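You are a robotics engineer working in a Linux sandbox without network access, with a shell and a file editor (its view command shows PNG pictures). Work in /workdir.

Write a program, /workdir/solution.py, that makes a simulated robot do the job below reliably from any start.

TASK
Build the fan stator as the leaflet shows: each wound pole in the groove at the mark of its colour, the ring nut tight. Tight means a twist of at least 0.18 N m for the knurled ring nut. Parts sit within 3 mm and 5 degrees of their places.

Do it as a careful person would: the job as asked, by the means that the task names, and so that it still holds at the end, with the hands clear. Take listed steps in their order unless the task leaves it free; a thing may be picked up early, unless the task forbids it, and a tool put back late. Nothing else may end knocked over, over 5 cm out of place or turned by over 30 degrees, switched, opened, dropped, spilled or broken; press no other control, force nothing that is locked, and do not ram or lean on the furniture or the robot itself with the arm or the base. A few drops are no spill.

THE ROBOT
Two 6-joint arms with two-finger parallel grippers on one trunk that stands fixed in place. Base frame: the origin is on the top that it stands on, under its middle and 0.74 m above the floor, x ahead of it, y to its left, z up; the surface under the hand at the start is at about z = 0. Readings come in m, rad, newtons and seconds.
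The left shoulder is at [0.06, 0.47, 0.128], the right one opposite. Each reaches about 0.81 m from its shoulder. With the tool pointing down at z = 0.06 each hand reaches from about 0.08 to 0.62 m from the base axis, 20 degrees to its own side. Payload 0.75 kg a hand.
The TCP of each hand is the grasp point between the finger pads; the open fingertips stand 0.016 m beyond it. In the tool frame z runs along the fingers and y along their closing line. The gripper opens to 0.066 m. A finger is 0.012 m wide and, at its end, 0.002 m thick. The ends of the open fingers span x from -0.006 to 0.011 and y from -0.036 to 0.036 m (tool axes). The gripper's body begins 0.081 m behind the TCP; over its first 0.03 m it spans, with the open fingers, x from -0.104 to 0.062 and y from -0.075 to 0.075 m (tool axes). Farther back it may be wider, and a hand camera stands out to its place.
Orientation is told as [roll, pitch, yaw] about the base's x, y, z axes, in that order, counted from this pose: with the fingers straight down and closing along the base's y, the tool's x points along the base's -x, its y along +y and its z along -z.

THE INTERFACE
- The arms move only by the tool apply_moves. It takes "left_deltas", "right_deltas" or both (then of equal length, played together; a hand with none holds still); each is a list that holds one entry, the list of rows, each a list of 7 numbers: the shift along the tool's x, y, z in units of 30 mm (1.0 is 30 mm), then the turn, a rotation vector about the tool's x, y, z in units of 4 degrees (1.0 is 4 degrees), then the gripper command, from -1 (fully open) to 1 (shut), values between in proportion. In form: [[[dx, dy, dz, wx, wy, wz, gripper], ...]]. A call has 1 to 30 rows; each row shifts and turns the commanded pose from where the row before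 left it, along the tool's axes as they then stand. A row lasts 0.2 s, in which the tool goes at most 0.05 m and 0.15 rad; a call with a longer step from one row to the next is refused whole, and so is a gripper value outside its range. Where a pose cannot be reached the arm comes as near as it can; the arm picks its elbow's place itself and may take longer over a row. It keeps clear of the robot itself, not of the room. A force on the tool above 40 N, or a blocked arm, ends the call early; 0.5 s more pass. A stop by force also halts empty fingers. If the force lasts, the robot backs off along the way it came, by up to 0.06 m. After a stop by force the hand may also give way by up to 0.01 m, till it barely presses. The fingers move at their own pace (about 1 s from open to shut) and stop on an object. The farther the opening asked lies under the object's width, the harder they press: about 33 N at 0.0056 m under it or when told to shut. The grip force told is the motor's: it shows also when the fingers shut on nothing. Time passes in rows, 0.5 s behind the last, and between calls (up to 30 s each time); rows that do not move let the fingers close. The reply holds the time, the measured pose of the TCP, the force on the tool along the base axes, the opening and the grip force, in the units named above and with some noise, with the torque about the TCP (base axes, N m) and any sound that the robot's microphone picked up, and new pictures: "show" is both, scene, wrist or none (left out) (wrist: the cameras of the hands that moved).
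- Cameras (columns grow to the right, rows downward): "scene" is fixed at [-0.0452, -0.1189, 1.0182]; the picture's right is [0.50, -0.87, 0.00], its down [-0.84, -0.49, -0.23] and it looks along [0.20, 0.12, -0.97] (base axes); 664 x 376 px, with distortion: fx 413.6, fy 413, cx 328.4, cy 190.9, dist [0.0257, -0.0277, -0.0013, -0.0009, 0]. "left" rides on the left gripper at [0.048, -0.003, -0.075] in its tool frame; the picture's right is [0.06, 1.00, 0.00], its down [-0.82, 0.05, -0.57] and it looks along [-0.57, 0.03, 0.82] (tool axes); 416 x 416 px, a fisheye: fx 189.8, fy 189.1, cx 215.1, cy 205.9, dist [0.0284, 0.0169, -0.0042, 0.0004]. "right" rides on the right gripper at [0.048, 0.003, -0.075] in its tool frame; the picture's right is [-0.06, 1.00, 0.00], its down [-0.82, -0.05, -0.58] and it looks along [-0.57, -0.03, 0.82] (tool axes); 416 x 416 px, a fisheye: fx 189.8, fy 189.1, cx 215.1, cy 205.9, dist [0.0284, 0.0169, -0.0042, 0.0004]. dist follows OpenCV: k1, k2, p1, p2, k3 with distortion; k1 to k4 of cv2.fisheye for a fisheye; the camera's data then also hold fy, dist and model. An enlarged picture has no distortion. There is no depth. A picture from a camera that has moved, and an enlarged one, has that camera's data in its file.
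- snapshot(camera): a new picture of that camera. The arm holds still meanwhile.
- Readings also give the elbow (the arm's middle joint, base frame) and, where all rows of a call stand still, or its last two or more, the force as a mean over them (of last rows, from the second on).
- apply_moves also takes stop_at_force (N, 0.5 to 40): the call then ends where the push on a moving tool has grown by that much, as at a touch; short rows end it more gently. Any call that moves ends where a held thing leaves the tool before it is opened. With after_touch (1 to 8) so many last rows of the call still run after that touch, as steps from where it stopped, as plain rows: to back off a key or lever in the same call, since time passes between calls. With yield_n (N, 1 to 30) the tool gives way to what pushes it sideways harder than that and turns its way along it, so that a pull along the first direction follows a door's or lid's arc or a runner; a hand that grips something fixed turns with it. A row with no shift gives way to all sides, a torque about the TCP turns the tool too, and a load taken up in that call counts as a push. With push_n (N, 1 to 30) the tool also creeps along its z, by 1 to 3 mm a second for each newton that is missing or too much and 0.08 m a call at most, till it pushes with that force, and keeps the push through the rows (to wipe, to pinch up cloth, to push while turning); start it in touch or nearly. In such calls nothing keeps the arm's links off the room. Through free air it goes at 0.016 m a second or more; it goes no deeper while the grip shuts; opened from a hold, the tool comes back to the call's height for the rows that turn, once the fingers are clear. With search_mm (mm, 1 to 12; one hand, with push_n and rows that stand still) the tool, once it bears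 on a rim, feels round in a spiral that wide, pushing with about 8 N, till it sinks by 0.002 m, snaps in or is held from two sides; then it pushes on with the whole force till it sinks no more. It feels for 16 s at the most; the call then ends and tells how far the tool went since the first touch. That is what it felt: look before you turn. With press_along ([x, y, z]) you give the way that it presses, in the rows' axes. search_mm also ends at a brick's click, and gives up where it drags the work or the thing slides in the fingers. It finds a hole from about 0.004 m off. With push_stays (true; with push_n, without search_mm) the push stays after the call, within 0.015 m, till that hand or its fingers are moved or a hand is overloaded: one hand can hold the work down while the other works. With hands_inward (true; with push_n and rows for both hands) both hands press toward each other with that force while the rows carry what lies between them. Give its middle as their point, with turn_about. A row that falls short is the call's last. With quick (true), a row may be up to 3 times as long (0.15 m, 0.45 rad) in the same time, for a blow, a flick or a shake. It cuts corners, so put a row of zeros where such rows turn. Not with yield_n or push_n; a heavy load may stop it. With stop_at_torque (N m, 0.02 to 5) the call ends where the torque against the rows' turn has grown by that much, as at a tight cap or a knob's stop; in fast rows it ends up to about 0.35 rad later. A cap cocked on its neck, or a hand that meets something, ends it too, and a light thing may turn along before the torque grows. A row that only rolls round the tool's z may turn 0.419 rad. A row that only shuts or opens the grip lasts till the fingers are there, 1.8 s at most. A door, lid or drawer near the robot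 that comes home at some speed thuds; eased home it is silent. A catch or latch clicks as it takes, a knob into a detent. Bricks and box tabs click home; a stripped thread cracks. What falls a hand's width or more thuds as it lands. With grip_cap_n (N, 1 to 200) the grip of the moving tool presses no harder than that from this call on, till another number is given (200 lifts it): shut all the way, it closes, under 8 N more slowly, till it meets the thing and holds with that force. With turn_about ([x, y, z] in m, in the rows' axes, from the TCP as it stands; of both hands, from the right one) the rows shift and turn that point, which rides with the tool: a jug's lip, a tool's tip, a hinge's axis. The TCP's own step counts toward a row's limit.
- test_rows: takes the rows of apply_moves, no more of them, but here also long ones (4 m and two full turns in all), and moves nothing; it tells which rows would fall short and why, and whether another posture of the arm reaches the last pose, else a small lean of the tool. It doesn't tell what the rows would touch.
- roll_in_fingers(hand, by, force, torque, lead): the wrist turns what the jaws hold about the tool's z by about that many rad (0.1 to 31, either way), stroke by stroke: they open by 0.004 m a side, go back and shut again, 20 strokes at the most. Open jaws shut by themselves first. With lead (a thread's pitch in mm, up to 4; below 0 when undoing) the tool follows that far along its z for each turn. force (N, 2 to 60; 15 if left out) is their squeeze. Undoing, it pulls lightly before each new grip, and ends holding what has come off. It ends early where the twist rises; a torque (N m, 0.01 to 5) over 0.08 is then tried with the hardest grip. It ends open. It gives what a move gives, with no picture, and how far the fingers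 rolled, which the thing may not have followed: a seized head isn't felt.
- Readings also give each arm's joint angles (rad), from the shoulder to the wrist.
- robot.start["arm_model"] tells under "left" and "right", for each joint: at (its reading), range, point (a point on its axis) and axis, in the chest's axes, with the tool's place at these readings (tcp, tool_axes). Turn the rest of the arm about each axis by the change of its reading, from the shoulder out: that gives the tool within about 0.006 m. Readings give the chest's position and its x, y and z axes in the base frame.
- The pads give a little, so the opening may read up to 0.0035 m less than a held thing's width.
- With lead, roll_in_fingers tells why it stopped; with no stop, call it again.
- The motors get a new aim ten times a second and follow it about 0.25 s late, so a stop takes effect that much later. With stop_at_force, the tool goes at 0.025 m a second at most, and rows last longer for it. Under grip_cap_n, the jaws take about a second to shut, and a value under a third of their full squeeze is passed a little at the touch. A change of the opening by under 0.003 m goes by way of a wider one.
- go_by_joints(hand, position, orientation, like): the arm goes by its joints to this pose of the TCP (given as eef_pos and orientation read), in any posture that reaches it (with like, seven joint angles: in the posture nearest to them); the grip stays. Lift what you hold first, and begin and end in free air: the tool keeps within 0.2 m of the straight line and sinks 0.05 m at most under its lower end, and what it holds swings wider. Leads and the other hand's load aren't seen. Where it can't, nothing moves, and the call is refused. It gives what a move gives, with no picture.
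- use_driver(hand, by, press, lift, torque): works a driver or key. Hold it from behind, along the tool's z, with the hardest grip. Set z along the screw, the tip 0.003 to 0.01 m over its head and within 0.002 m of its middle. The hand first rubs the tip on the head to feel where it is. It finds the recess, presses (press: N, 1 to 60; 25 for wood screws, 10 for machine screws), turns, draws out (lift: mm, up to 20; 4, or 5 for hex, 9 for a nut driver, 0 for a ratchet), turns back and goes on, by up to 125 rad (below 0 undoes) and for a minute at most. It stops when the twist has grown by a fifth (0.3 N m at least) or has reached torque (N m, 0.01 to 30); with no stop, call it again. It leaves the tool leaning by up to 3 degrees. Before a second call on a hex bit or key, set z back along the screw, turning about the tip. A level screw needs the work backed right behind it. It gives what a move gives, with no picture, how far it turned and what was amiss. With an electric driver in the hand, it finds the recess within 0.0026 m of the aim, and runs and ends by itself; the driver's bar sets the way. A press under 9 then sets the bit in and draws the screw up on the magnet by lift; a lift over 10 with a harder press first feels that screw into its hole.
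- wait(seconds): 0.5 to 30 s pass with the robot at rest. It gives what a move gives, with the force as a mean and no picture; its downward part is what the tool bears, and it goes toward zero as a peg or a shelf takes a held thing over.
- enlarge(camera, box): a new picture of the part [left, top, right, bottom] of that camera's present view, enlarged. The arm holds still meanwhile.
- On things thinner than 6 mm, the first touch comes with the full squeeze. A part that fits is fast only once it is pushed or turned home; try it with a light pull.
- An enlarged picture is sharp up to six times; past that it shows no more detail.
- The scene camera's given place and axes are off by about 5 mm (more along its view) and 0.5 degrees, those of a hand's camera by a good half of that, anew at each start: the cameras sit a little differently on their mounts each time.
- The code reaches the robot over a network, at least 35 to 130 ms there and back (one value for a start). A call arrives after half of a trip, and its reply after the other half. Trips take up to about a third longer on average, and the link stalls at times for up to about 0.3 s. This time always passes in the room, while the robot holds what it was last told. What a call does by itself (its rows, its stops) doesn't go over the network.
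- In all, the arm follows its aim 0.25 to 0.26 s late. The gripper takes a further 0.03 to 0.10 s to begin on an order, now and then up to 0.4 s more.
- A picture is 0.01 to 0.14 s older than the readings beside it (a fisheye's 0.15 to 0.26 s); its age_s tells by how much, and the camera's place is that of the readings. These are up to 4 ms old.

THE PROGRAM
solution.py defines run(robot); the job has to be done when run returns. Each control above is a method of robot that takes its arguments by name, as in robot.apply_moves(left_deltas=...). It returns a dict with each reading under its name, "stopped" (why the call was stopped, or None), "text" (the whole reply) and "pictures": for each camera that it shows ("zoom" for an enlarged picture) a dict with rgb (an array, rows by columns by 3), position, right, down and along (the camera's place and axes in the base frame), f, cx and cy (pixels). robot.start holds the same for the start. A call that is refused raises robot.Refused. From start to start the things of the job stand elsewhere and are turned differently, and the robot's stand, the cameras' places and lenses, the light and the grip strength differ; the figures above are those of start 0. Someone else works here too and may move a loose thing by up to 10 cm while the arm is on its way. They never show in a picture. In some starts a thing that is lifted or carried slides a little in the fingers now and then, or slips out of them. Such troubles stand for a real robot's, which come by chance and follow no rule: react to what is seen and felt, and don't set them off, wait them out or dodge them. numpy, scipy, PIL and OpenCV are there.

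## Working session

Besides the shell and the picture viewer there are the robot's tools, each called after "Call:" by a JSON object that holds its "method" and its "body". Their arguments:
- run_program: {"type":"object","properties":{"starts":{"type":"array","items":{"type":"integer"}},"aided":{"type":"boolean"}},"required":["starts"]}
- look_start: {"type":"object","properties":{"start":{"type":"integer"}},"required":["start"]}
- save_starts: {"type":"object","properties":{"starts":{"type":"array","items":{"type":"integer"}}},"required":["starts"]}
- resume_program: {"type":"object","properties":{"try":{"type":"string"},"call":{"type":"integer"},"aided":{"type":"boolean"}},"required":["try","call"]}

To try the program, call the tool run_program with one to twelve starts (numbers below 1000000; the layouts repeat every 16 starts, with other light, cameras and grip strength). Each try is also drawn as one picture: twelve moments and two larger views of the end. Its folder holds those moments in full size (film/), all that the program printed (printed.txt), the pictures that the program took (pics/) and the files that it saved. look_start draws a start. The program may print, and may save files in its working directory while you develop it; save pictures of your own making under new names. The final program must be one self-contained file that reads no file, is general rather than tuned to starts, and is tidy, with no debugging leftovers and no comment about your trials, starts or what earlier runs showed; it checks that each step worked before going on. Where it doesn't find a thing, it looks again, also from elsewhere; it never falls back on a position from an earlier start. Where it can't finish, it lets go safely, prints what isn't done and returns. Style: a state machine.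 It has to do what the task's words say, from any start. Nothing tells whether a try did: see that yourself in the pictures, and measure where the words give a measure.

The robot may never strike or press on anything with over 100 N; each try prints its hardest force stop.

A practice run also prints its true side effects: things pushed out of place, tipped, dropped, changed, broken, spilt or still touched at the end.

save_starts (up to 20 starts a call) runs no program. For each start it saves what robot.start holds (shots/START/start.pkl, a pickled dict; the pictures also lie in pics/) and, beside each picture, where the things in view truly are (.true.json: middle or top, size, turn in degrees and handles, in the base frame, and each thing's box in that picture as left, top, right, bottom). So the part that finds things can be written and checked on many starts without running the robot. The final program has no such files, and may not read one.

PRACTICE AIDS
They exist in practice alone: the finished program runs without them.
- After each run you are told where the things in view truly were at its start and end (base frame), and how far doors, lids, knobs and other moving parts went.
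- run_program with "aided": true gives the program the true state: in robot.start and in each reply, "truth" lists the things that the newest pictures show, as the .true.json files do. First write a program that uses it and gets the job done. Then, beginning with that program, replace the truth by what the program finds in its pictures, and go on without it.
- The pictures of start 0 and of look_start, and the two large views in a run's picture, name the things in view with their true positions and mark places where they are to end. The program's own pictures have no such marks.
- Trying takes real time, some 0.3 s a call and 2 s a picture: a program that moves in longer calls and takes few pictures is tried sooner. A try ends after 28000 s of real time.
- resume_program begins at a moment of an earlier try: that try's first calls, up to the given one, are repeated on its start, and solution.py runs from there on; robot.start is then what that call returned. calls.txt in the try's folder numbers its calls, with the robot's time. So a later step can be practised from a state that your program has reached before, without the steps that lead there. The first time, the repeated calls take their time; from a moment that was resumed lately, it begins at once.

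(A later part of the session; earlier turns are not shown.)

Call:
{"method": "run_program", "body": {"starts": [48,49,50,51,52,53,54,55,56,57,58,59], "aided": true}}

```text
start 48: the program ran to its end; ended at 1170 s after 736 calls; force stops 0; side effects: none; picture: runs/063_start48/film.png
truly, at the start (base frame, m): red wound pole middle [0.272, 0.266, 0.031], turned 179.0 degrees; yellow wound pole middle [0.098, 0.335, 0.012], turned 88.0 degrees; blue wound pole middle [0.146, -0.185, 0.031], turned -11.0 degrees; red wound pole middle [0.175, 0.122, 0.023], turned -91.0 degrees; yellow wound pole middle [0.228, -0.345, 0.023], turned -160.0 degrees; blue wound pole middle [0.27, 0.354, 0.031], turned 3.0 degrees; red wound pole middle [0.112, -0.08, 0.019], turned -129.0 degrees; yellow wound pole middle [0.283, 0.128, 0.015], turned 3.0 degrees; blue wound pole middle [0.22, 0.239, 0.031], turned 9.0 degrees; connection ring middle [0.282, -0.102, 0.013], turned -109.0 degrees; knurled ring nut middle [0.287, -0.289, 0.013], turned -158.0 degrees; stator leaflet middle [0.48, 0.044, 0.133], turned -88.0 degrees; stator hub stand middle [0.22, 0.04, 0.034], turned -90.0 degrees; pole board middle [0.228, 0.264, 0.004], turned -87.0 degrees; ring board middle [0.232, -0.181, 0.004], turned -92.0 degrees; grease tin middle [0.61, -0.46, 0.03], turned -78.0 degrees
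truly, at the end (base frame, m): red wound pole middle [0.239, 0.074, 0.041], turned 60.0 degrees; yellow wound pole middle [0.214, 0.079, 0.041], turned 99.0 degrees; blue wound pole middle [0.19, 0.066, 0.041], turned 138.0 degrees; red wound pole middle [0.24, 0.006, 0.041], turned -60.0 degrees; yellow wound pole middle [0.258, 0.026, 0.041], turned -20.0 degrees; blue wound pole middle [0.257, 0.052, 0.041], turned 18.0 degrees; red wound pole middle [0.181, 0.04, 0.041], turned 179.0 degrees; yellow wound pole middle [0.19, 0.015, 0.041], turned -140.0 degrees; blue wound pole middle [0.213, 0.001, 0.041], turned -100.0 degrees; connection ring middle [0.22, 0.04, 0.048], turned -21.0 degrees; knurled ring nut middle [0.22, 0.04, 0.059], turned 167.0 degrees; pole board middle [0.227, 0.264, 0.004], turned -87.0 degrees; flux tin middle [0.54, -0.54, 0.018], turned -78.0 degrees; grease tin middle [0.61, -0.46, 0.03], turned -78.0 degrees; ring board middle [0.232, -0.181, 0.004], turned -92.0 degrees; varnish tin middle [0.59, 0.57, 0.06], turned -78.0 degrees
An arm was held up: stopped in row 10 (left hand): the held thing left the tool; the commanded pose is now the measured one
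The yellow pole has slipped out of the fingers.
The yellow pole has slipped out of the fingers.
An arm was held up: stopped in row 9 (right hand): the held thing left the tool; the commanded pose is now the measured one
The blue pole has slipped out of the fingers.
The stator is built, and the ring nut is tight with 0.31 N m.

start 49: the program ran to its end; ended at 876 s after 602 calls; force stops 0; side effects: none; picture: runs/063_start49/film.png
truly, at the start (base frame, m): red wound pole middle [0.338, 0.292, 0.025], turned -178.0 degrees; yellow wound pole middle [0.186, 0.365, 0.031], turned -89.0 degrees; blue wound pole middle [0.091, -0.156, 0.023], turned 48.0 degrees; red wound pole middle [0.142, 0.129, 0.019], turned -19.0 degrees; yellow wound pole middle [0.164, -0.342, 0.023], turned 75.0 degrees; blue wound pole middle [0.361, 0.4, 0.023], turned 140.0 degrees; red wound pole middle [0.138, -0.043, 0.012], turned 15.0 degrees; yellow wound pole middle [0.316, 0.222, 0.031], turned 80.0 degrees; blue wound pole middle [0.222, 0.262, 0.031], turned 109.0 degrees; connection ring middle [0.278, -0.14, 0.013], turned -7.0 degrees; knurled ring nut middle [0.276, -0.207, 0.015], turned -166.0 degrees; stator leaflet middle [0.474, 0.031, 0.133], turned -83.0 degrees; stator hub stand middle [0.22, 0.04, 0.034], turned -90.0 degrees; ring board middle [0.22, -0.175, 0.004], turned -90.0 degrees; pole board middle [0.233, 0.266, 0.004], turned -91.0 degrees; grease tin middle [0.61, -0.46, 0.03], turned -78.0 degrees
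truly, at the end (base frame, m): red wound pole middle [0.24, 0.074, 0.041], turned 59.0 degrees; yellow wound pole middle [0.19, 0.014, 0.041], turned -139.0 degrees; blue wound pole middle [0.19, 0.066, 0.041], turned 139.0 degrees; red wound pole middle [0.18, 0.04, 0.041], turned 179.0 degrees; yellow wound pole middle [0.257, 0.027, 0.041], turned -19.0 degrees; blue wound pole middle [0.213, 0.0, 0.041], turned -100.0 degrees; red wound pole middle [0.24, 0.006, 0.041], turned -60.0 degrees; yellow wound pole middle [0.214, 0.079, 0.041], turned 100.0 degrees; blue wound pole middle [0.257, 0.053, 0.041], turned 19.0 degrees; connection ring middle [0.22, 0.039, 0.048], turned -127.0 degrees; knurled ring nut middle [0.22, 0.04, 0.059], turned -16.0 degrees; pole board middle [0.233, 0.266, 0.004], turned -91.0 degrees; flux tin middle [0.54, -0.54, 0.018], turned -78.0 degrees; varnish tin middle [0.59, 0.57, 0.06], turned -78.0 degrees; grease tin middle [0.61, -0.46, 0.03], turned -78.0 degrees; ring board middle [0.22, -0.175, 0.004], turned -90.0 degrees
The stator is built, and the ring nut is tight with 0.29 N m.

start 50: the program ran to its end; ended at 915 s after 625 calls; force stops 0; side effects: none; picture: runs/063_start50/film.png
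truly, at the start (base frame, m): red wound pole middle [0.207, 0.312, 0.031], turned -87.0 degrees; yellow wound pole middle [0.032, 0.337, 0.023], turned 40.0 degrees; blue wound pole middle [0.123, -0.154, 0.023], turned 100.0 degrees; red wound pole middle [0.101, 0.198, 0.019], turned -116.0 degrees; yellow wound pole middle [0.172, -0.257, 0.031], turned 168.0 degrees; blue wound pole middle [0.308, 0.418, 0.023], turned 78.0 degrees; red wound pole middle [0.069, 0.103, 0.023], turned -116.0 degrees; yellow wound pole middle [0.248, 0.25, 0.031], turned -83.0 degrees; blue wound pole middle [0.1, 0.277, 0.023], turned -162.0 degrees; connection ring middle [0.259, -0.184, 0.013], turned -85.0 degrees; knurled ring nut middle [0.255, -0.254, 0.015], turned -100.0 degrees; stator leaflet middle [0.481, 0.055, 0.133], turned -86.0 degrees; pole board middle [0.22, 0.255, 0.004], turned -90.0 degrees; flux tin middle [0.54, -0.54, 0.018], turned -78.0 degrees; stator hub stand middle [0.22, 0.04, 0.034], turned -90.0 degrees; grease tin middle [0.61, -0.46, 0.03], turned -78.0 degrees
truly, at the end (base frame, m): red wound pole middle [0.24, 0.004, 0.041], turned -60.0 degrees; yellow wound pole middle [0.213, 0.078, 0.041], turned 100.0 degrees; blue wound pole middle [0.19, 0.065, 0.041], turned 140.0 degrees; red wound pole middle [0.24, 0.073, 0.041], turned 60.0 degrees; yellow wound pole middle [0.257, 0.026, 0.041], turned -20.0 degrees; blue wound pole middle [0.257, 0.053, 0.041], turned 20.0 degrees; red wound pole middle [0.18, 0.039, 0.041], turned 180.0 degrees; yellow wound pole middle [0.19, 0.013, 0.041], turned -140.0 degrees; blue wound pole middle [0.213, 0.0, 0.041], turned -100.0 degrees; connection ring middle [0.22, 0.039, 0.048], turned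 -174.0 degrees; knurled ring nut middle [0.22, 0.039, 0.059], turned -154.0 degrees; pole board middle [0.22, 0.255, 0.004], turned -90.0 degrees; flux tin middle [0.54, -0.54, 0.018], turned -78.0 degrees; ring board middle [0.226, -0.2, 0.004], turned -100.0 degrees; grease tin middle [0.61, -0.46, 0.03], turned -78.0 degrees; stator leaflet middle [0.481, 0.055, 0.133], turned -86.0 degrees
The stator is built, and the ring nut is tight with 0.32 N m.

start 51: the program ran to its end; ended at 798 s after 539 calls; force stops 0; side effects: none; picture: runs/063_start51/film.png
truly, at the start (base frame, m): red wound pole middle [0.286, 0.217, 0.031], turned 76.0 degrees; yellow wound pole middle [0.157, 0.277, 0.012], turned -74.0 degrees; blue wound pole middle [0.057, -0.14, 0.023], turned -64.0 degrees; red wound pole middle [0.135, 0.093, 0.023], turned 158.0 degrees; yellow wound pole middle [0.037, -0.315, 0.023], turned 52.0 degrees; blue wound pole middle [0.274, 0.32, 0.031], turned 131.0 degrees; red wound pole middle [0.233, -0.216, 0.031], turned -118.0 degrees; yellow wound pole middle [0.3, 0.123, 0.031], turned 45.0 degrees; blue wound pole middle [0.146, 0.173, 0.023], turned -58.0 degrees; connection ring middle [0.32, -0.223, 0.013], turned 140.0 degrees; knurled ring nut middle [0.208, -0.393, 0.007], turned -149.0 degrees; ring board middle [0.27, -0.225, 0.004], turned -90.0 degrees; varnish tin middle [0.64, 0.52, 0.06], turned -78.0 degrees; pole board middle [0.281, 0.224, 0.004], turned -97.0 degrees; stator leaflet middle [0.504, -0.038, 0.133], turned -92.0 degrees; stator hub stand middle [0.27, -0.01, 0.034], turned -90.0 degrees
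truly, at the end (base frame, m): red wound pole middle [0.289, 0.023, 0.041], turned 60.0 degrees; yellow wound pole middle [0.263, 0.028, 0.041], turned 100.0 degrees; blue wound pole middle [0.263, -0.05, 0.041], turned -100.0 degrees; red wound pole middle [0.231, -0.011, 0.041], turned 179.0 degrees; yellow wound pole middle [0.307, -0.025, 0.041], turned -20.0 degrees; blue wound pole middle [0.239, 0.015, 0.041], turned 140.0 degrees; red wound pole middle [0.29, -0.045, 0.041], turned -60.0 degrees; yellow wound pole middle [0.239, -0.037, 0.041], turned -139.0 degrees; blue wound pole middle [0.307, 0.003, 0.041], turned 20.0 degrees; connection ring middle [0.269, -0.011, 0.048], turned 159.0 degrees; knurled ring nut middle [0.27, -0.011, 0.059], turned 5.0 degrees; ring board middle [0.27, -0.225, 0.004], turned -90.0 degrees; pole board middle [0.281, 0.224, 0.004], turned -97.0 degrees; varnish tin middle [0.64, 0.52, 0.06], turned -78.0 degrees; flux tin middle [0.59, -0.59, 0.018], turned -78.0 degrees; grease tin middle [0.66, -0.51, 0.03], turned -78.0 degrees
An arm was held up: out of reach
An arm was held up: out of reach
The stator is built, and the ring nut is tight with 0.33 N m.

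start 52: the program ran to its end; ended at 834 s after 571 calls; force stops 0; side effects: none; picture: runs/063_start52/film.png
truly, at the start (base frame, m): red wound pole middle [0.326, 0.213, 0.031], turned 179.0 degrees; yellow wound pole middle [0.107, 0.282, 0.023], turned 120.0 degrees; blue wound pole middle [0.257, -0.236, 0.031], turned -64.0 degrees; red wound pole middle [0.272, 0.073, 0.018], turned 20.0 degrees; yellow wound pole middle [0.036, -0.177, 0.023], turned -98.0 degrees; blue wound pole middle [0.322, 0.279, 0.031], turned -175.0 degrees; red wound pole middle [0.171, -0.133, 0.012], turned -136.0 degrees; yellow wound pole middle [0.33, 0.148, 0.031], turned -174.0 degrees; blue wound pole middle [0.096, 0.065, 0.023], turned -71.0 degrees; connection ring middle [0.319, -0.165, 0.013], turned -123.0 degrees; knurled ring nut middle [0.299, -0.31, 0.015], turned -29.0 degrees; stator leaflet middle [0.524, 0.01, 0.133], turned -92.0 degrees; stator hub stand middle [0.27, -0.01, 0.034], turned -90.0 degrees; pole board middle [0.282, 0.211, 0.004], turned -87.0 degrees; ring board middle [0.28, -0.235, 0.004], turned -95.0 degrees
truly, at the end (base frame, m): red wound pole middle [0.289, 0.023, 0.041], turned 61.0 degrees; yellow wound pole middle [0.263, 0.027, 0.041], turned 100.0 degrees; blue wound pole middle [0.307, 0.002, 0.041], turned 20.0 degrees; red wound pole middle [0.23, -0.012, 0.041], turned 180.0 degrees; yellow wound pole middle [0.307, -0.025, 0.041], turned -20.0 degrees; blue wound pole middle [0.24, 0.014, 0.041], turned 140.0 degrees; red wound pole middle [0.289, -0.046, 0.041], turned -60.0 degrees; yellow wound pole middle [0.24, -0.038, 0.041], turned -140.0 degrees; blue wound pole middle [0.262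, -0.051, 0.041], turned -100.0 degrees; connection ring middle [0.27, -0.011, 0.048], turned 146.0 degrees; knurled ring nut middle [0.269, -0.012, 0.059], turned 139.0 degrees; ring board middle [0.28, -0.235, 0.004], turned -95.0 degrees; pole board middle [0.282, 0.211, 0.004], turned -87.0 degrees; varnish tin middle [0.64, 0.52, 0.06], turned -78.0 degrees; flux tin middle [0.59, -0.59, 0.018], turned -78.0 degrees; grease tin middle [0.66, -0.51, 0.03], turned -78.0 degrees
The stator is built, and the ring nut is tight with 0.29 N m.

start 53: the program ran to its end; ended at 806 s after 535 calls; force stops 0; side effects: none; picture: runs/063_start53/film.png
truly, at the start (base frame, m): red wound pole middle [0.296, 0.339, 0.031], turned -87.0 degrees; yellow wound pole middle [0.252, 0.42, 0.031], turned -170.0 degrees; blue wound pole middle [0.099, -0.153, 0.023], turned 31.0 degrees; red wound pole middle [0.123, 0.179, 0.023], turned -46.0 degrees; yellow wound pole middle [0.125, -0.265, 0.023], turned 151.0 degrees; blue wound pole middle [0.355, 0.451, 0.012], turned -174.0 degrees; red wound pole middle [0.151, -0.013, 0.023], turned 110.0 degrees; yellow wound pole middle [0.309, 0.248, 0.031], turned 173.0 degrees; blue wound pole middle [0.237, 0.327, 0.031], turned 171.0 degrees; connection ring middle [0.256, -0.029, 0.013], turned -75.0 degrees; knurled ring nut middle [0.287, -0.186, 0.015], turned -1.0 degrees; ring board middle [0.264, -0.128, 0.004], turned -86.0 degrees; stator leaflet middle [0.53, 0.076, 0.133], turned -81.0 degrees; stator hub stand middle [0.27, 0.09, 0.034], turned -90.0 degrees; pole board middle [0.276, 0.32, 0.004], turned -100.0 degrees
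truly, at the end (base frame, m): red wound pole middle [0.289, 0.125, 0.041], turned 60.0 degrees; yellow wound pole middle [0.263, 0.13, 0.041], turned 100.0 degrees; blue wound pole middle [0.262, 0.052, 0.041], turned -100.0 degrees; red wound pole middle [0.23, 0.091, 0.041], turned -180.0 degrees; yellow wound pole middle [0.238, 0.066, 0.041], turned -142.0 degrees; blue wound pole middle [0.239, 0.116, 0.041], turned 140.0 degrees; red wound pole middle [0.289, 0.057, 0.041], turned -60.0 degrees; yellow wound pole middle [0.306, 0.077, 0.041], turned -21.0 degrees; blue wound pole middle [0.307, 0.105, 0.041], turned 19.0 degrees; connection ring middle [0.269, 0.092, 0.048], turned -74.0 degrees; knurled ring nut middle [0.269, 0.091, 0.059], turned 116.0 degrees; pole board middle [0.276, 0.32, 0.004], turned -100.0 degrees; flux tin middle [0.59, -0.49, 0.018], turned -78.0 degrees; ring board middle [0.264, -0.128, 0.004], turned -86.0 degrees; grease tin middle [0.66, -0.41, 0.03], turned -78.0 degrees; varnish tin middle [0.64, 0.62, 0.06], turned -78.0 degrees
The stator is built, and the ring nut is tight with 0.32 N m.

start 54: the program ran to its end; ended at 871 s after 580 calls; force stops 0; side effects: none; picture: runs/063_start54/film.png
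truly, at the start (base frame, m): red wound pole middle [0.348, 0.205, 0.031], turned 26.0 degrees; yellow wound pole middle [0.231, 0.294, 0.031], turned 125.0 degrees; blue wound pole middle [0.276, -0.26, 0.031], turned 74.0 degrees; red wound pole middle [0.161, 0.085, 0.023], turned -86.0 degrees; yellow wound pole middle [0.163, -0.271, 0.023], turned -85.0 degrees; blue wound pole middle [0.406, 0.267, 0.023], turned 24.0 degrees; red wound pole middle [0.215, -0.138, 0.031], turned 171.0 degrees; yellow wound pole middle [0.292, 0.109, 0.031], turned -51.0 degrees; blue wound pole middle [0.231, 0.205, 0.031], turned -179.0 degrees; connection ring middle [0.317, -0.149, 0.013], turned -144.0 degrees; knurled ring nut middle [0.355, -0.255, 0.015], turned 41.0 degrees; stator leaflet middle [0.5, -0.01, 0.133], turned -90.0 degrees; stator hub stand middle [0.27, -0.01, 0.034], turned -90.0 degrees; ring board middle [0.281, -0.222, 0.004], turned -75.0 degrees; pole board middle [0.27, 0.205, 0.004], turned -90.0 degrees
truly, at the end (base frame, m): red wound pole middle [0.29, 0.024, 0.041], turned 60.0 degrees; yellow wound pole middle [0.263, 0.029, 0.041], turned 99.0 degrees; blue wound pole middle [0.24, 0.015, 0.041], turned 140.0 degrees; red wound pole middle [0.231, -0.01, 0.041], turned 180.0 degrees; yellow wound pole middle [0.307, -0.024, 0.041], turned -20.0 degrees; blue wound pole middle [0.263, -0.049, 0.041], turned -100.0 degrees; red wound pole middle [0.29, -0.044, 0.041], turned -59.0 degrees; yellow wound pole middle [0.239, -0.036, 0.041], turned -140.0 degrees; blue wound pole middle [0.307, 0.003, 0.041], turned 20.0 degrees; connection ring middle [0.27, -0.011, 0.048], turned -144.0 degrees; knurled ring nut middle [0.27, -0.01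, 0.059], turned -93.0 degrees; ring board middle [0.281, -0.222, 0.004], turned -75.0 degrees; pole board middle [0.27, 0.205, 0.004], turned -90.0 degrees; flux tin middle [0.59, -0.59, 0.018], turned -78.0 degrees; varnish tin middle [0.64, 0.52, 0.06], turned -78.0 degrees; grease tin middle [0.66, -0.51, 0.03], turned -78.0 degrees
The stator is built, and the ring nut is tight with 0.29 N m.

start 55: the program ran to its end; ended at 939 s after 593 calls; force stops 0; side effects: none; picture: runs/063_start55/film.png
truly, at the start (base frame, m): red wound pole middle [0.314, 0.228, 0.031], turned 169.0 degrees; yellow wound pole middle [0.161, 0.328, 0.012], turned -121.0 degrees; blue wound pole middle [0.214, -0.23, 0.031], turned 108.0 degrees; red wound pole middle [0.21, 0.21, 0.031], turned -70.0 degrees; yellow wound pole middle [0.229, -0.398, 0.019], turned 167.0 degrees; blue wound pole middle [0.273, 0.35, 0.026], turned -114.0 degrees; red wound pole middle [0.058, -0.092, 0.023], turned -122.0 degrees; yellow wound pole middle [0.272, 0.166, 0.031], turned 141.0 degrees; blue wound pole middle [0.098, 0.213, 0.023], turned -35.0 degrees; connection ring middle [0.321, -0.186, 0.013], turned 40.0 degrees; knurled ring nut middle [0.311, -0.269, 0.015], turned -87.0 degrees; stator leaflet middle [0.491, -0.005, 0.133], turned -90.0 degrees; stator hub stand middle [0.27, -0.01, 0.034], turned -90.0 degrees; ring board middle [0.276, -0.255, 0.004], turned -87.0 degrees; pole board middle [0.269, 0.233, 0.004], turned -97.0 degrees
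truly, at the end (base frame, m): red wound pole middle [0.289, 0.023, 0.041], turned 60.0 degrees; yellow wound pole middle [0.262, 0.029, 0.041], turned 103.0 degrees; blue wound pole middle [0.263, -0.05, 0.041], turned -100.0 degrees; red wound pole middle [0.23, -0.01, 0.041], turned 180.0 degrees; yellow wound pole middle [0.308, -0.024, 0.041], turned -20.0 degrees; blue wound pole middle [0.307, 0.003, 0.041], turned 20.0 degrees; red wound pole middle [0.289, -0.045, 0.041], turned -61.0 degrees; yellow wound pole middle [0.239, -0.036, 0.041], turned -140.0 degrees; blue wound pole middle [0.24, 0.015, 0.041], turned 140.0 degrees; connection ring middle [0.27, -0.01, 0.048], turned 56.0 degrees; knurled ring nut middle [0.27, -0.011, 0.059], turned 7.0 degrees; ring board middle [0.276, -0.255, 0.004], turned -87.0 degrees; pole board middle [0.269, 0.233, 0.004], turned -97.0 degrees; flux tin middle [0.59, -0.59, 0.018], turned -78.0 degrees; varnish tin middle [0.64, 0.52, 0.06], turned -78.0 degrees; grease tin middle [0.66, -0.51, 0.03], turned -78.0 degrees
The stator is built, and the ring nut is tight with 0.32 N m.

start 56: the program ran to its end; ended at 1032 s after 663 calls; force stops 0; side effects: none; picture: runs/063_start56/film.png
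truly, at the start (base frame, m): red wound pole middle [0.272, 0.265, 0.031], turned -175.0 degrees; yellow wound pole middle [-0.016, 0.282, 0.023], turned 72.0 degrees; blue wound pole middle [0.153, -0.16, 0.031], turned 34.0 degrees; red wound pole middle [0.112, 0.193, 0.019], turned -56.0 degrees; yellow wound pole middle [0.219, -0.313, 0.023], turned -30.0 degrees; blue wound pole middle [0.23, 0.353, 0.031], turned 77.0 degrees; red wound pole middle [0.203, -0.072, 0.031], turned -9.0 degrees; yellow wound pole middle [0.262, 0.167, 0.031], turned 105.0 degrees; blue wound pole middle [0.21, 0.253, 0.031], turned -90.0 degrees; connection ring middle [0.275, -0.107, 0.013], turned 1.0 degrees; knurled ring nut middle [0.263, -0.175, 0.015], turned 13.0 degrees; stator leaflet middle [0.469, 0.048, 0.133], turned -97.0 degrees; ring board middle [0.231, -0.158, 0.004], turned -88.0 degrees; stator hub stand middle [0.22, 0.04, 0.034], turned -90.0 degrees; pole board middle [0.228, 0.258, 0.004], turned -81.0 degrees
truly, at the end (base frame, m): red wound pole middle [0.239, 0.003, 0.041], turned -60.0 degrees; yellow wound pole middle [0.213, 0.077, 0.041], turned 100.0 degrees; blue wound pole middle [0.189, 0.064, 0.041], turned 139.0 degrees; red wound pole middle [0.24, 0.072, 0.041], turned 60.0 degrees; yellow wound pole middle [0.256, 0.024, 0.041], turned -20.0 degrees; blue wound pole middle [0.258, 0.051, 0.041], turned 20.0 degrees; red wound pole middle [0.18, 0.038, 0.041], turned 180.0 degrees; yellow wound pole middle [0.189, 0.013, 0.041], turned -141.0 degrees; blue wound pole middle [0.212, -0.001, 0.041], turned -100.0 degrees; connection ring middle [0.219, 0.037, 0.048], turned 120.0 degrees; knurled ring nut middle [0.22, 0.038,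 0.059], turned 130.0 degrees; pole board middle [0.228, 0.258, 0.004], turned -81.0 degrees; flux tin middle [0.54, -0.54, 0.018], turned -78.0 degrees; grease tin middle [0.61, -0.46, 0.03], turned -78.0 degrees; varnish tin middle [0.59, 0.57, 0.06], turned -78.0 degrees; ring board middle [0.231, -0.158, 0.004], turned -88.0 degrees
The stator is built, and the ring nut is tight with 0.30 N m.

start 57: the program ran to its end; ended at 1079 s after 832 calls; force stops 0; side effects: none; picture: runs/063_start57/film.png
truly, at the start (base frame, m): red wound pole middle [0.283, 0.34, 0.031], turned -109.0 degrees; yellow wound pole middle [0.25, 0.477, 0.023], turned 169.0 degrees; blue wound pole middle [0.105, -0.121, 0.012], turned -61.0 degrees; red wound pole middle [0.172, 0.236, 0.031], turned 175.0 degrees; yellow wound pole middle [0.025, -0.12, 0.023], turned 122.0 degrees; blue wound pole middle [0.375, 0.353, 0.023], turned 147.0 degrees; red wound pole middle [0.202, -0.027, 0.031], turned -69.0 degrees; yellow wound pole middle [0.223, 0.175, 0.025], turned -100.0 degrees; blue wound pole middle [0.171, 0.303, 0.031], turned -179.0 degrees; connection ring middle [0.294, -0.097, 0.013], turned -52.0 degrees; knurled ring nut middle [0.274, -0.205, 0.015], turned 23.0 degrees; stator leaflet middle [0.48, 0.088, 0.133], turned -86.0 degrees; ring board middle [0.234, -0.122, 0.004], turned -92.0 degrees; stator hub stand middle [0.22, 0.09, 0.034], turned -90.0 degrees; pole board middle [0.211, 0.303, 0.004], turned -90.0 degrees
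truly, at the end (base frame, m): red wound pole middle [0.24, 0.125, 0.041], turned 59.0 degrees; yellow wound pole middle [0.213, 0.129, 0.041], turned 100.0 degrees; blue wound pole middle [0.213, 0.051, 0.041], turned -100.0 degrees; red wound pole middle [0.18, 0.089, 0.041], turned -175.0 degrees; yellow wound pole middle [0.189, 0.065, 0.041], turned -140.0 degrees; blue wound pole middle [0.257, 0.104, 0.041], turned 20.0 degrees; red wound pole middle [0.239, 0.056, 0.041], turned -61.0 degrees; yellow wound pole middle [0.257, 0.077, 0.041], turned -20.0 degrees; blue wound pole middle [0.19, 0.116, 0.041], turned 139.0 degrees; connection ring middle [0.22, 0.09, 0.048], turned -109.0 degrees; knurled ring nut middle [0.22, 0.091, 0.059], turned 110.0 degrees; pole board middle [0.211, 0.303, 0.004], turned -90.0 degrees; flux tin middle [0.54, -0.49, 0.018], turned -78.0 degrees; grease tin middle [0.61, -0.41, 0.03], turned -78.0 degrees; ring board middle [0.234, -0.122, 0.004], turned -92.0 degrees; stator leaflet middle [0.48, 0.088, 0.133], turned -86.0 degrees
The stator is built, and the ring nut is tight with 0.31 N m.

start 58: the program ran to its end; ended at 845 s after 571 calls; force stops 0; side effects: none; picture: runs/063_start58/film.png
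truly, at the start (base frame, m): red wound pole middle [0.276, 0.279, 0.031], turned 162.0 degrees; yellow wound pole middle [0.222, 0.386, 0.031], turned -58.0 degrees; blue wound pole middle [0.113, -0.138, 0.023], turned -97.0 degrees; red wound pole middle [0.194, 0.23, 0.031], turned 82.0 degrees; yellow wound pole middle [0.223, -0.134, 0.031], turned -71.0 degrees; blue wound pole middle [0.411, 0.377, 0.023], turned -102.0 degrees; red wound pole middle [0.165, 0.065, 0.023], turned -87.0 degrees; yellow wound pole middle [0.243, 0.208, 0.031], turned 92.0 degrees; blue wound pole middle [0.221, 0.289, 0.031], turned 175.0 degrees; connection ring middle [0.261, -0.058, 0.013], turned 83.0 degrees; knurled ring nut middle [0.328, -0.176, 0.015], turned -175.0 degrees; ring board middle [0.282, -0.13, 0.004], turned -95.0 degrees; stator hub stand middle [0.27, 0.09, 0.034], turned -90.0 degrees; stator leaflet middle [0.51, 0.088, 0.133], turned -87.0 degrees; pole board middle [0.26, 0.285, 0.004], turned -96.0 degrees
truly, at the end (base frame, m): red wound pole middle [0.29, 0.125, 0.041], turned 60.0 degrees; yellow wound pole middle [0.263, 0.129, 0.041], turned 100.0 degrees; blue wound pole middle [0.263, 0.051, 0.041], turned -100.0 degrees; red wound pole middle [0.231, 0.09, 0.041], turned -179.0 degrees; yellow wound pole middle [0.24, 0.065, 0.041], turned -141.0 degrees; blue wound pole middle [0.307, 0.103, 0.041], turned 20.0 degrees; red wound pole middle [0.29, 0.056, 0.041], turned -60.0 degrees; yellow wound pole middle [0.308, 0.076, 0.041], turned -20.0 degrees; blue wound pole middle [0.24, 0.115, 0.041], turned 140.0 degrees; connection ring middle [0.27, 0.09, 0.048], turned 82.0 degrees; knurled ring nut middle [0.27, 0.09, 0.059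], turned -169.0 degrees; pole board middle [0.26, 0.285, 0.004], turned -96.0 degrees; flux tin middle [0.59, -0.49, 0.018], turned -78.0 degrees; ring board middle [0.282, -0.13, 0.004], turned -95.0 degrees; grease tin middle [0.66, -0.41, 0.03], turned -78.0 degrees; varnish tin middle [0.64, 0.62, 0.06], turned -78.0 degrees
The stator is built, and the ring nut is tight with 0.30 N m.

start 59: the program ran to its end; ended at 1110 s after 744 calls; force stops 0; side effects: none; picture: runs/063_start59/film.png
truly, at the start (base frame, m): red wound pole middle [0.303, 0.258, 0.031], turned -78.0 degrees; yellow wound pole middle [0.149, 0.341, 0.031], turned -2.0 degrees; blue wound pole middle [0.162, -0.176, 0.031], turned -174.0 degrees; red wound pole middle [0.22, 0.136, 0.013], turned -131.0 degrees; yellow wound pole middle [0.004, -0.178, 0.023], turned 112.0 degrees; blue wound pole middle [0.268, 0.332, 0.031], turned -172.0 degrees; red wound pole middle [0.04, -0.109, 0.023], turned 63.0 degrees; yellow wound pole middle [0.275, 0.175, 0.031], turned 56.0 degrees; blue wound pole middle [0.222, 0.277, 0.031], turned 1.0 degrees; connection ring middle [0.285, -0.118, 0.013], turned 73.0 degrees; knurled ring nut middle [0.219, -0.331, 0.007], turned 90.0 degrees; stator leaflet middle [0.443, 0.02, 0.133], turned -91.0 degrees; stator hub stand middle [0.22, 0.04, 0.034], turned -90.0 degrees; pole board middle [0.23, 0.262, 0.004], turned -84.0 degrees; ring board middle [0.226, -0.165, 0.004], turned -89.0 degrees; grease tin middle [0.61, -0.46, 0.03], turned -78.0 degrees
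truly, at the end (base frame, m): red wound pole middle [0.181, 0.039, 0.041], turned -179.0 degrees; yellow wound pole middle [0.19, 0.014, 0.041], turned -140.0 degrees; blue wound pole middle [0.19, 0.065, 0.041], turned 141.0 degrees; red wound pole middle [0.24, 0.074, 0.041], turned 59.0 degrees; yellow wound pole middle [0.257, 0.026, 0.041], turned -21.0 degrees; blue wound pole middle [0.213, 0.0, 0.041], turned -101.0 degrees; red wound pole middle [0.24, 0.005, 0.041], turned -60.0 degrees; yellow wound pole middle [0.213, 0.079, 0.041], turned 100.0 degrees; blue wound pole middle [0.257, 0.053, 0.041], turned 20.0 degrees; connection ring middle [0.22, 0.039, 0.048], turned 164.0 degrees; knurled ring nut middle [0.22, 0.04, 0.059], turned -106.0 degrees; pole board middle [0.23, 0.262, 0.004], turned -84.0 degrees; flux tin middle [0.54, -0.54, 0.018], turned -78.0 degrees; varnish tin middle [0.59, 0.57, 0.06], turned -78.0 degrees; grease tin middle [0.61, -0.46, 0.03], turned -78.0 degrees; ring board middle [0.226, -0.165, 0.004], turned -89.0 degrees
The stator is built, and the ring nut is tight with 0.22 N m.
```

```bash
cd /workdir; cp -r src keep/src_063; df -h /workdir | tail -1; for s in 57 55; do echo == $s; grep -n "SEATINGS\|STATE straighten\|STATE inspect" runs/063_start$s/log.txt | cut -c1-420 | cut -d: -f2-; done
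```

```text
/dev/vda        252G   54G   28G  66% /
== 57
[412 t602] STATE inspect real 729
[423 t606]   SEATINGS [('red', [-0.0], [-0.3]), ('yel', [0.2], [-0.1]), ('red', [1.9], [-0.0]), ('red', [-0.2], [2.4]), ('yel', [0.4], [0.2]), ('blu', [0.3], [-0.0]), ('blu', [0.8], [-0.6]), ('yel', [1.2], [0.2]), ('blu', [0.9], [0.3])] true [60.0, 100.0, -100.0, -178.0, -140.0, 20.0, -61.0, -20.0, 139.0]
[650 t927] STATE inspect real 1211
[663 t929]   SEATINGS [('red', [-0.4], [-0.8]), ('yel', [0.4], [0.0]), ('con', [-0.0], [0.0]), ('red', [-0.5], [-0.1]), ('red', [-0.7], [2.7]), ('yel', [-0.3], [0.0]), ('blu', [0.3], [0.2]), ('blu', [-0.2], [-0.8]), ('yel', [0.0], [0.3]), ('blu', [0.0], [0.6]), ('rin', [-1.0], [0.0])] true [59.0, 100.0, -100.0, -178.0, -140.0, 20.0, -61.0, -20.0, 139.0]
[663 t929] STATE straighten real 1234
[672 t951] STATE inspect real 1254
[685 t953]   SEATINGS [('red', [-0.5], [-0.2]), ('yel', [0.5], [0.2]), ('con', [0.2], [0.0]), ('red', [0.0], [0.0]), ('red', [0.0], [4.6]), ('yel', [1.3], [0.4]), ('blu', [1.1], [0.3]), ('blu', [0.7], [-0.8]), ('yel', [1.2], [0.2]), ('blu', [0.4], [0.3])] true [59.0, 100.0, -100.0, -175.0, -140.0, 20.0, -61.0, -20.0, 139.0]
[688 t958]   SEATINGS [] true [59.0, 100.0, -100.0, -175.0, -140.0, 20.0, -61.0, -20.0, 139.0]
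[691 t961]   SEATINGS [('rin', [1.6], [0.0])] true [59.0, 100.0, -100.0, -175.0, -140.0, 20.0, -61.0, -20.0, 139.0]
[691 t961] STATE straighten real 1282
[700 t975] STATE inspect real 1297
[713 t976]   SEATINGS [('red', [-0.7], [-0.2]), ('yel', [0.7], [0.2]), ('con', [0.3], [0.0]), ('red', [0.3], [-0.0]), ('red', [-0.8], [4.7]), ('yel', [1.4], [0.4]), ('blu', [1.0], [0.1]), ('blu', [0.8], [-0.7]), ('yel', [1.1], [0.3]), ('blu', [0.1], [0.5]), ('rin', [-0.2], [0.0])] true [59.0, 100.0, -100.0, -174.0, -140.0, 20.0, -61.0, -20.0, 139.0]
[713 t976] STATE straighten real 1315
[722 t993] STATE inspect real 1331
[735 t994]   SEATINGS [('red', [-0.7], [-0.1]), ('yel', [0.6], [0.3]), ('con', [1.5], [0.0]), ('red', [0.1], [-0.0]), ('red', [2.2], [4.3]), ('yel', [1.3], [0.3]), ('blu', [0.8], [0.3]), ('blu', [0.8], [-0.6]), ('yel', [1.3], [0.1]), ('blu', [0.2], [0.5]), ('rin', [1.8], [0.0])] true [59.0, 100.0, -100.0, -174.0, -140.0, 20.0, -61.0, -20.0, 139.0]
[735 t994] STATE straighten real 1351
[745 t1012] STATE inspect real 1366
[758 t1013]   SEATINGS [('red', [-0.5], [-0.1]), ('yel', [0.5], [0.2]), ('con', [0.1], [0.0]), ('red', [-0.0], [-0.0]), ('red', [2.5], [4.7]), ('yel', [1.0], [0.5]), ('blu', [0.9], [0.3]), ('blu', [0.5], [-0.7]), ('yel', [0.8], [0.4]), ('blu', [0.9], [0.3])] true [59.0, 100.0, -100.0, -174.0, -140.0, 20.0, -61.0, -20.0, 139.0]
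[761 t1019]   SEATINGS [('rin', [0.0], [0.0])] true [59.0, 100.0, -100.0, -174.0, -140.0, 20.0, -61.0, -20.0, 139.0]
[761 t1019] STATE straighten real 1386
[771 t1032] STATE inspect real 1402
[784 t1034]   SEATINGS [('red', [-0.8], [-0.0]), ('yel', [0.6], [0.4]), ('con', [-0.1], [0.0]), ('red', [-0.4], [0.1]), ('red', [1.6], [3.3]), ('yel', [0.4], [0.6]), ('blu', [0.2], [0.3]), ('blu', [-0.3], [-0.5]), ('yel', [0.1], [0.5]), ('blu', [-0.4], [0.7]), ('rin', [1.4], [0.0])] true [59.0, 100.0, -100.0, -177.0, -140.0, 20.0, -61.0, -20.0, 139.0]
[784 t1034] STATE straighten real 1417
[793 t1050] STATE inspect real 1432
[806 t1051]   SEATINGS [('red', [-0.4], [-0.1]), ('yel', [0.6], [0.3]), ('con', [0.2], [0.0]), ('red', [-0.2], [0.0]), ('red', [0.8], [4.5]), ('yel', [1.0], [0.5]), ('blu', [0.8], [0.3]), ('blu', [0.2], [-0.6]), ('yel', [1.1], [0.4]), ('blu', [-0.2], [0.5]), ('rin', [1.6], [0.0])] true [59.0, 100.0, -100.0, -174.0, -140.0, 20.0, -61.0, -20.0, 139.0]
[806 t1051] STATE straighten real 1448
[815 t1067] STATE inspect real 1463
[828 t1069]   SEATINGS [('red', [-0.5], [-0.2]), ('yel', [0.9], [0.3]), ('con', [1.7], [0.0]), ('red', [0.1], [-0.1]), ('red', [1.3], [3.9]), ('yel', [1.2], [0.5]), ('blu', [1.0], [0.2]), ('blu', [0.7], [-0.7]), ('yel', [1.3], [0.1]), ('blu', [0.2], [0.5])] true [59.0, 100.0, -100.0, -175.0, -140.0, 20.0, -61.0, -20.0, 139.0]
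[831 t1075]   SEATINGS [('rin', [0.1], [0.0])] true [59.0, 100.0, -100.0, -175.0, -140.0, 20.0, -61.0, -20.0, 139.0]
== 55
[425 t676] STATE inspect real 760
[436 t681]   SEATINGS [('yel', [0.0], [0.1]), ('blu', [0.1], [0.1]), ('red', [-0.9], [-0.3]), ('red', [-1.0], [0.2]), ('yel', [3.0], [2.3]), ('blu', [-0.4], [-0.3]), ('blu', [-0.8], [-0.7]), ('red', [-0.6], [-0.3]), ('yel', [0.1], [0.0])] true [60.0, 103.0, -100.0, 180.0, -20.0, 20.0, -60.0, -140.0, 140.0]
[573 t921] STATE inspect real 1084
[586 t924]   SEATINGS [('yel', [0.7], [0.1]), ('blu', [1.0], [-0.0]), ('con', [1.2], [0.0]), ('red', [-0.0], [-0.4]), ('red', [0.2], [0.1]), ('yel', [2.7], [2.2]), ('blu', [1.2], [-0.3]), ('blu', [0.7], [-0.6]), ('red', [0.9], [-0.6]), ('yel', [2.4], [-0.2]), ('rin', [5.7], [0.0])] true [60.0, 103.0, -100.0, 180.0, -20.0, 20.0, -61.0, -140.0, 140.0]
[589 t931]   SEATINGS [('rin', [4.2], [0.0])] true [60.0, 103.0, -100.0, 180.0, -20.0, 20.0, -61.0, -140.0, 140.0]
[592 t934]   SEATINGS [('rin', [2.6], [0.0])] true [60.0, 103.0, -100.0, 180.0, -20.0, 20.0, -61.0, -140.0, 140.0]
```

```bash
cd /workdir; awk '/STATE tighten/{f=1} f' runs/063_start59/log.txt | cut -c1-200 | grep -v "track hub\|close_in" | head -120
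```

```text
[673 t1043] STATE tighten real 1323
[674 t1044]   play right {} [] tool [217.7 38.9 57.7] op 0.0357 T -0.03 G 0.1
[675 t1045]   play right {} [] tool [218.2 40.7 57.5] op 0.0357 T 0.0 G 0.1
[676 t1046]   play right {'grip_cap_n': 200} [] tool [216.8 39.7 57.8] op 0.0269 T 0.06 G 20.0
[677 t1047]   play right {} [] tool [216.8 39.8 57.8] op 0.0269 T 0.13 G 19.9
[678 t1048]   play right {} [] tool [216.8 39.7 57.8] op 0.0269 T 0.16 G 19.6
[679 t1049]   play right {} [] tool [216.7 39.8 57.8] op 0.0269 T 0.16 G 19.8
[680 t1050]   play right {} [] tool [216.5 39.9 57.8] op 0.0269 T 0.18 G 19.4
[681 t1050]   play right {} [] tool [216.4 39.8 58.0] op 0.0269 T 0.24 G 20.4
[682 t1051]   play right {} [] tool [216.1 40.1 58.0] op 0.0269 T 0.13 G 20.0
[683 t1052]   play right {} [] tool [216.1 40.5 57.9] op 0.0269 T 0.14 G 20.4
[684 t1053]   play right {} [] tool [215.8 40.8 57.7] op 0.0269 T 0.09 G 19.7
[685 t1054]   play right {} [] tool [215.7 40.8 57.8] op 0.0269 T 0.16 G 19.6
[686 t1054]   play right {} [] tool [215.7 40.8 57.7] op 0.0269 T 0.14 G 20.0
[687 t1055]   play right {} [] tool [215.7 40.8 57.7] op 0.0269 T 0.12 G 20.0
[688 t1056]   play right {} [] tool [215.8 40.8 57.7] op 0.0269 T 0.14 G 19.4
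[689 t1057]   play right {} [] tool [215.7 40.8 57.7] op 0.0269 T 0.13 G 20.1
[690 t1058]   play right {} [] tool [215.5 40.8 57.7] op 0.0269 T 0.12 G 20.0
[691 t1058]   play right {} [] tool [215.5 40.8 57.7] op 0.0269 T 0.18 G 20.1
[692 t1059]   play right {} [] tool [215.5 40.8 57.7] op 0.0269 T 0.21 G 20.2
[693 t1060]   play right {} [] tool [215.4 41.0 57.7] op 0.0269 T 0.22 G 19.5
[694 t1061]   play right {} [] tool [215.4 41.0 57.7] op 0.0269 T 0.27 G 20.2
[695 t1063]   play right {'stop_at_torque': 0.29} [] tool [215.7 41.5 57.5] op 0.0269 T 0.21 G 19.8
[696 t1064] STATE screw real 1368
[700 t1068]   height ring nut 1.0 0.73 true-err [-4 1 1] tilt 0
[703 t1073]   play right {'grip_cap_n': 18} [] tool [218.8 44.4 56.3] op 0.0272 T -0.02 G 16.9
[704 t1074]   play right {'stop_at_torque': 0.12} ['stopped in row 3 (right hand): the torque grew by the amount asked; the commanded pose is now the measured one'] tool [220.0 44.2 56.8] op 0.0269 T 
[705 t1075] STATE tighten real 1389
[706 t1076]   play right {} [] tool [219.6 44.4 56.8] op 0.0357 T -0.01 G 0.0
[707 t1077]   play right {} [] tool [218.2 38.9 53.2] op 0.0357 T 0.01 G 0.0
[708 t1078]   play right {} [] tool [219.6 43.4 57.0] op 0.0357 T 0.0 G 0.1
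[709 t1079]   play right {'grip_cap_n': 200} [] tool [219.9 44.1 57.4] op 0.0269 T -0.03 G 19.7
[710 t1080]   play right {} [] tool [220.0 44.0 57.5] op 0.0269 T 0.19 G 20.0
[711 t1081]   play right {} [] tool [220.1 43.9 57.6] op 0.0269 T 0.18 G 20.0
[712 t1082]   play right {} [] tool [220.3 43.8 57.8] op 0.0269 T 0.19 G 19.6
[713 t1083]   play right {} [] tool [220.6 43.9 58.0] op 0.0269 T 0.2 G 19.7
[714 t1083]   play right {} [] tool [221.0 44.0 57.8] op 0.0269 T 0.2 G 19.9
[715 t1084]   play right {} [] tool [221.4 44.0 57.9] op 0.0269 T 0.14 G 19.6
[716 t1085]   play right {} [] tool [221.5 43.7 58.3] op 0.0269 T 0.08 G 19.7
[717 t1086]   play right {} [] tool [221.9 43.6 58.4] op 0.0269 T 0.09 G 19.8
[718 t1087]   play right {} [] tool [222.2 43.6 58.5] op 0.0265 T 0.09 G 19.6
[719 t1087]   play right {} [] tool [222.4 43.4 58.5] op 0.0269 T 0.1 G 20.2
[720 t1088]   play right {} [] tool [222.5 43.3 58.6] op 0.0269 T 0.15 G 19.7
[721 t1089]   play right {} [] tool [222.6 43.2 58.8] op 0.0269 T 0.14 G 20.3
[722 t1090]   play right {} [] tool [222.6 43.0 58.9] op 0.0269 T 0.11 G 19.9
[723 t1091]   play right {} [] tool [222.6 42.8 59.0] op 0.0269 T 0.19 G 19.9
[724 t1092]   play right {} [] tool [222.7 42.6 59.1] op 0.0269 T 0.11 G 19.9
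[725 t1092]   play right {} [] tool [222.9 42.5 59.2] op 0.0265 T 0.15 G 19.8
[726 t1093]   play right {} [] tool [223.6 42.5 59.2] op 0.0262 T 0.05 G 20.4
[728 t1095]   play right {} [] tool [224.0 42.3 59.2] op 0.0422 T -0.01 G 0.2
[729 t1097]   play right {} [] tool [223.3 42.0 81.3] op 0.0422 T -0.02 G 0.0
[730 t1099]   play right {} [] tool [224.0 41.7 122.0] op 0.0422 T -0.03 G 0.0
[730 t1099] STATE inspect real 1432
[733 t1101]   track red pole True 0.41 [235.6 75.1 39.5] up [0.01 -0.00 1.00] true-err [-4 1 -2] tilt 0
[734 t1101]   height connection ring 0.0 0.67 true-err [-4 1 -0] tilt 0
[735 t1101]   height ring nut 1.3 0.81 true-err [-4 1 2] tilt 0
[736 t1101]   track red pole True 0.57 [176.3 39.8 39.3] up [-0.00 -0.00 1.00] true-err [-5 1 -2] tilt 0
[737 t1101]   track yellow pole True 0.49 [208.6 79.0 40.1] up [0.01 0.00 1.00] true-err [-4 -0 -1] tilt 0
[738 t1101]   track blue pole True 0.54 [209.0 1.0 39.8] up [0.00 0.00 1.00] true-err [-4 1 -1] tilt 0
[739 t1101]   track blue pole True 0.50 [252.9 53.7 40.6] up [0.01 0.00 1.00] true-err [-4 1 -0] tilt 0
[740 t1101]   track yellow pole True 0.56 [186.2 14.8 40.0] up [0.01 0.00 1.00] true-err [-4 1 -1] tilt 0
[741 t1101]   track yellow pole True 0.47 [253.2 27.5 40.4] up [0.01 0.01 1.00] true-err [-4 2 -1] tilt 0
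[742 t1101]   track blue pole True 0.61 [185.4 65.4 38.8] up [-0.00 -0.00 1.00] true-err [-5 0 -2] tilt 0
[743 t1101]   track red pole True 0.47 [236.4 5.6 38.9] up [0.01 0.00 1.00] true-err [-4 1 -2] tilt 0
[743 t1101]   SEATINGS [('red', [-1.5], [-0.7]), ('con', [0.0], [0.0]), ('rin', [1.3], [0.0]), ('red', [-0.7], [1.1]), ('yel', [-0.6], [0.3]), ('blu', [-0.1], [-1.3]), ('blu', [-0.4], [-0.3]), ('yel',
[743 t1101]   route right 3 cpu 0.1
[744 t1110] PRINT The stator is built, and the ring nut is tight with 0.22 N m.
[744 t1110] END real 1453
```

```bash
cd /workdir; grep -h "" runs/063_start57/log.txt | awk -F'[][ ]' '{n=$2+0; if (n>=663 && n<=700) print}' | grep -v "track \(yellow\|blue\)" | cut -c1-200 | head -50; for d in runs/06[23]_start*; do echo -n "$d: "; grep -h "grip_cap_n': 200" $d/log.txt | tail -1 | sed 's/.*op/op/' | tr '\n' ' '; grep -h "tight with" $d/log.txt | sed 's/.*tight//'; echo; done | grep .
```

```text
[663 t929]   height ring nut -1.0 0.50 true-err [4 -1 0] tilt 0
[663 t929]   SEATINGS [('red', [-0.4], [-0.8]), ('yel', [0.4], [0.0]), ('con', [-0.0], [0.0]), ('red', [-0.5], [-0.1]), ('red', [-0.7], [2.7]), ('yel', [-0.3], [0.0]), ('blu', [0.3], [0.2]), ('blu', [
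[663 t929] STATE straighten real 1234
[665 t941]   track red pole True 0.46 [185.1 90.9 39.1] up [-0.00 -0.00 1.00] true-err [5 1 -2] tilt 0
[667 t943]   track red pole True 0.43 [185.1 91.9 39.0] up [-0.00 -0.03 1.00] true-err [5 2 -2] tilt 0
[668 t945]   close_in err [-0.6 -0.9 0.7] [-0.1 0.1 0.0]
[669 t947]   play left {'grip_cap_n': 20} [] tool [178.1 92.8 49.4] op 0.0115 T -0.07 G 15.1
[672 t951] STATE inspect real 1254
[674 t953]   track hub True 0.31 [224.8 91.4 -0.4]
[675 t953]   track red pole True 0.36 [243.5 56.0 39.9] up [0.01 0.01 1.00] true-err [4 -0 -1] tilt 0
[677 t953]   height connection ring 0.2 0.42 true-err [5 0 -0] tilt 0
[678 t953]   track red pole True 0.38 [245.3 125.0 40.5] up [0.01 -0.01 1.00] true-err [5 -0 -0] tilt 0
[679 t953]   track red pole True 0.28 [184.7 89.5 40.2] up [0.01 0.01 1.00] true-err [5 1 -1] tilt 0
[685 t953]   height ring nut None 0.26 true-err [5 0 0] tilt 0
[685 t953]   SEATINGS [('red', [-0.5], [-0.2]), ('yel', [0.5], [0.2]), ('con', [0.2], [0.0]), ('red', [0.0], [0.0]), ('red', [0.0], [4.6]), ('yel', [1.3], [0.4]), ('blu', [1.1], [0.3]), ('blu', [0.7],
[687 t958]   track hub True 0.30 [224.8 91.2 -0.5]
[688 t958]   height ring nut None 0.27 true-err [4 0 0] tilt 0
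[688 t958]   SEATINGS [] true [59.0, 100.0, -100.0, -175.0, -140.0, 20.0, -61.0, -20.0, 139.0]
[690 t961]   track hub True 0.30 [224.7 91.1 -0.4]
[691 t961]   height ring nut 1.6 0.46 true-err [4 0 2] tilt 0
[691 t961]   SEATINGS [('rin', [1.6], [0.0])] true [59.0, 100.0, -100.0, -175.0, -140.0, 20.0, -61.0, -20.0, 139.0]
[691 t961] STATE straighten real 1282
[693 t964]   track red pole True 0.51 [184.5 90.7 40.1] up [0.00 -0.04 1.00] true-err [4 2 -1] tilt 0
[695 t966]   track red pole True 0.45 [185.0 90.9 38.6] up [-0.00 -0.03 1.00] true-err [5 2 -2] tilt 0
[696 t969]   close_in err [0.5 -0.3 0.8] [-0.1 -0.1 -0.5]
[697 t970]   play left {'grip_cap_n': 20} [] tool [179.4 91.4 49.4] op 0.0115 T 0.0 G 15.4
[700 t975] STATE inspect real 1297
runs/062_start42: op 0.0267 T 0.02 G 21.0  with 0.27 N m.
runs/062_start43: op 0.0266 T 0.02 G 32.9  with 0.29 N m.
runs/062_start44: op 0.0264 T 0.01 G 33.2 
runs/062_start45: op 0.0198 T 0.08 G 26.1 
runs/062_start46: op 0.0092 T 0.06 G 24.2 
runs/062_start47: op 0.0269 T 0.0 G 23.7  with 0.28 N m.
runs/063_start48: op 0.0265 T 0.07 G 32.8  with 0.31 N m.
runs/063_start49: op 0.0266 T 0.01 G 32.7  with 0.29 N m.
runs/063_start50: op 0.0265 T -0.02 G 29.1  with 0.32 N m.
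runs/063_start51: op 0.0264 T -0.01 G 33.0  with 0.33 N m.
runs/063_start52: op 0.0266 T 0.03 G 33.0  with 0.29 N m.
runs/063_start53: op 0.0266 T -0.03 G 33.0  with 0.32 N m.
runs/063_start54: op 0.0266 T 0.0 G 33.2  with 0.29 N m.
runs/063_start55: op 0.0264 T -0.02 G 33.1  with 0.32 N m.
runs/063_start56: op 0.0266 T -0.05 G 33.2  with 0.30 N m.
runs/063_start57: op 0.0267 T -0.04 G 26.4  with 0.31 N m.
runs/063_start58: op 0.0266 T 0.01 G 33.2  with 0.30 N m.
runs/063_start59: op 0.0269 T -0.03 G 19.7  with 0.22 N m.
```

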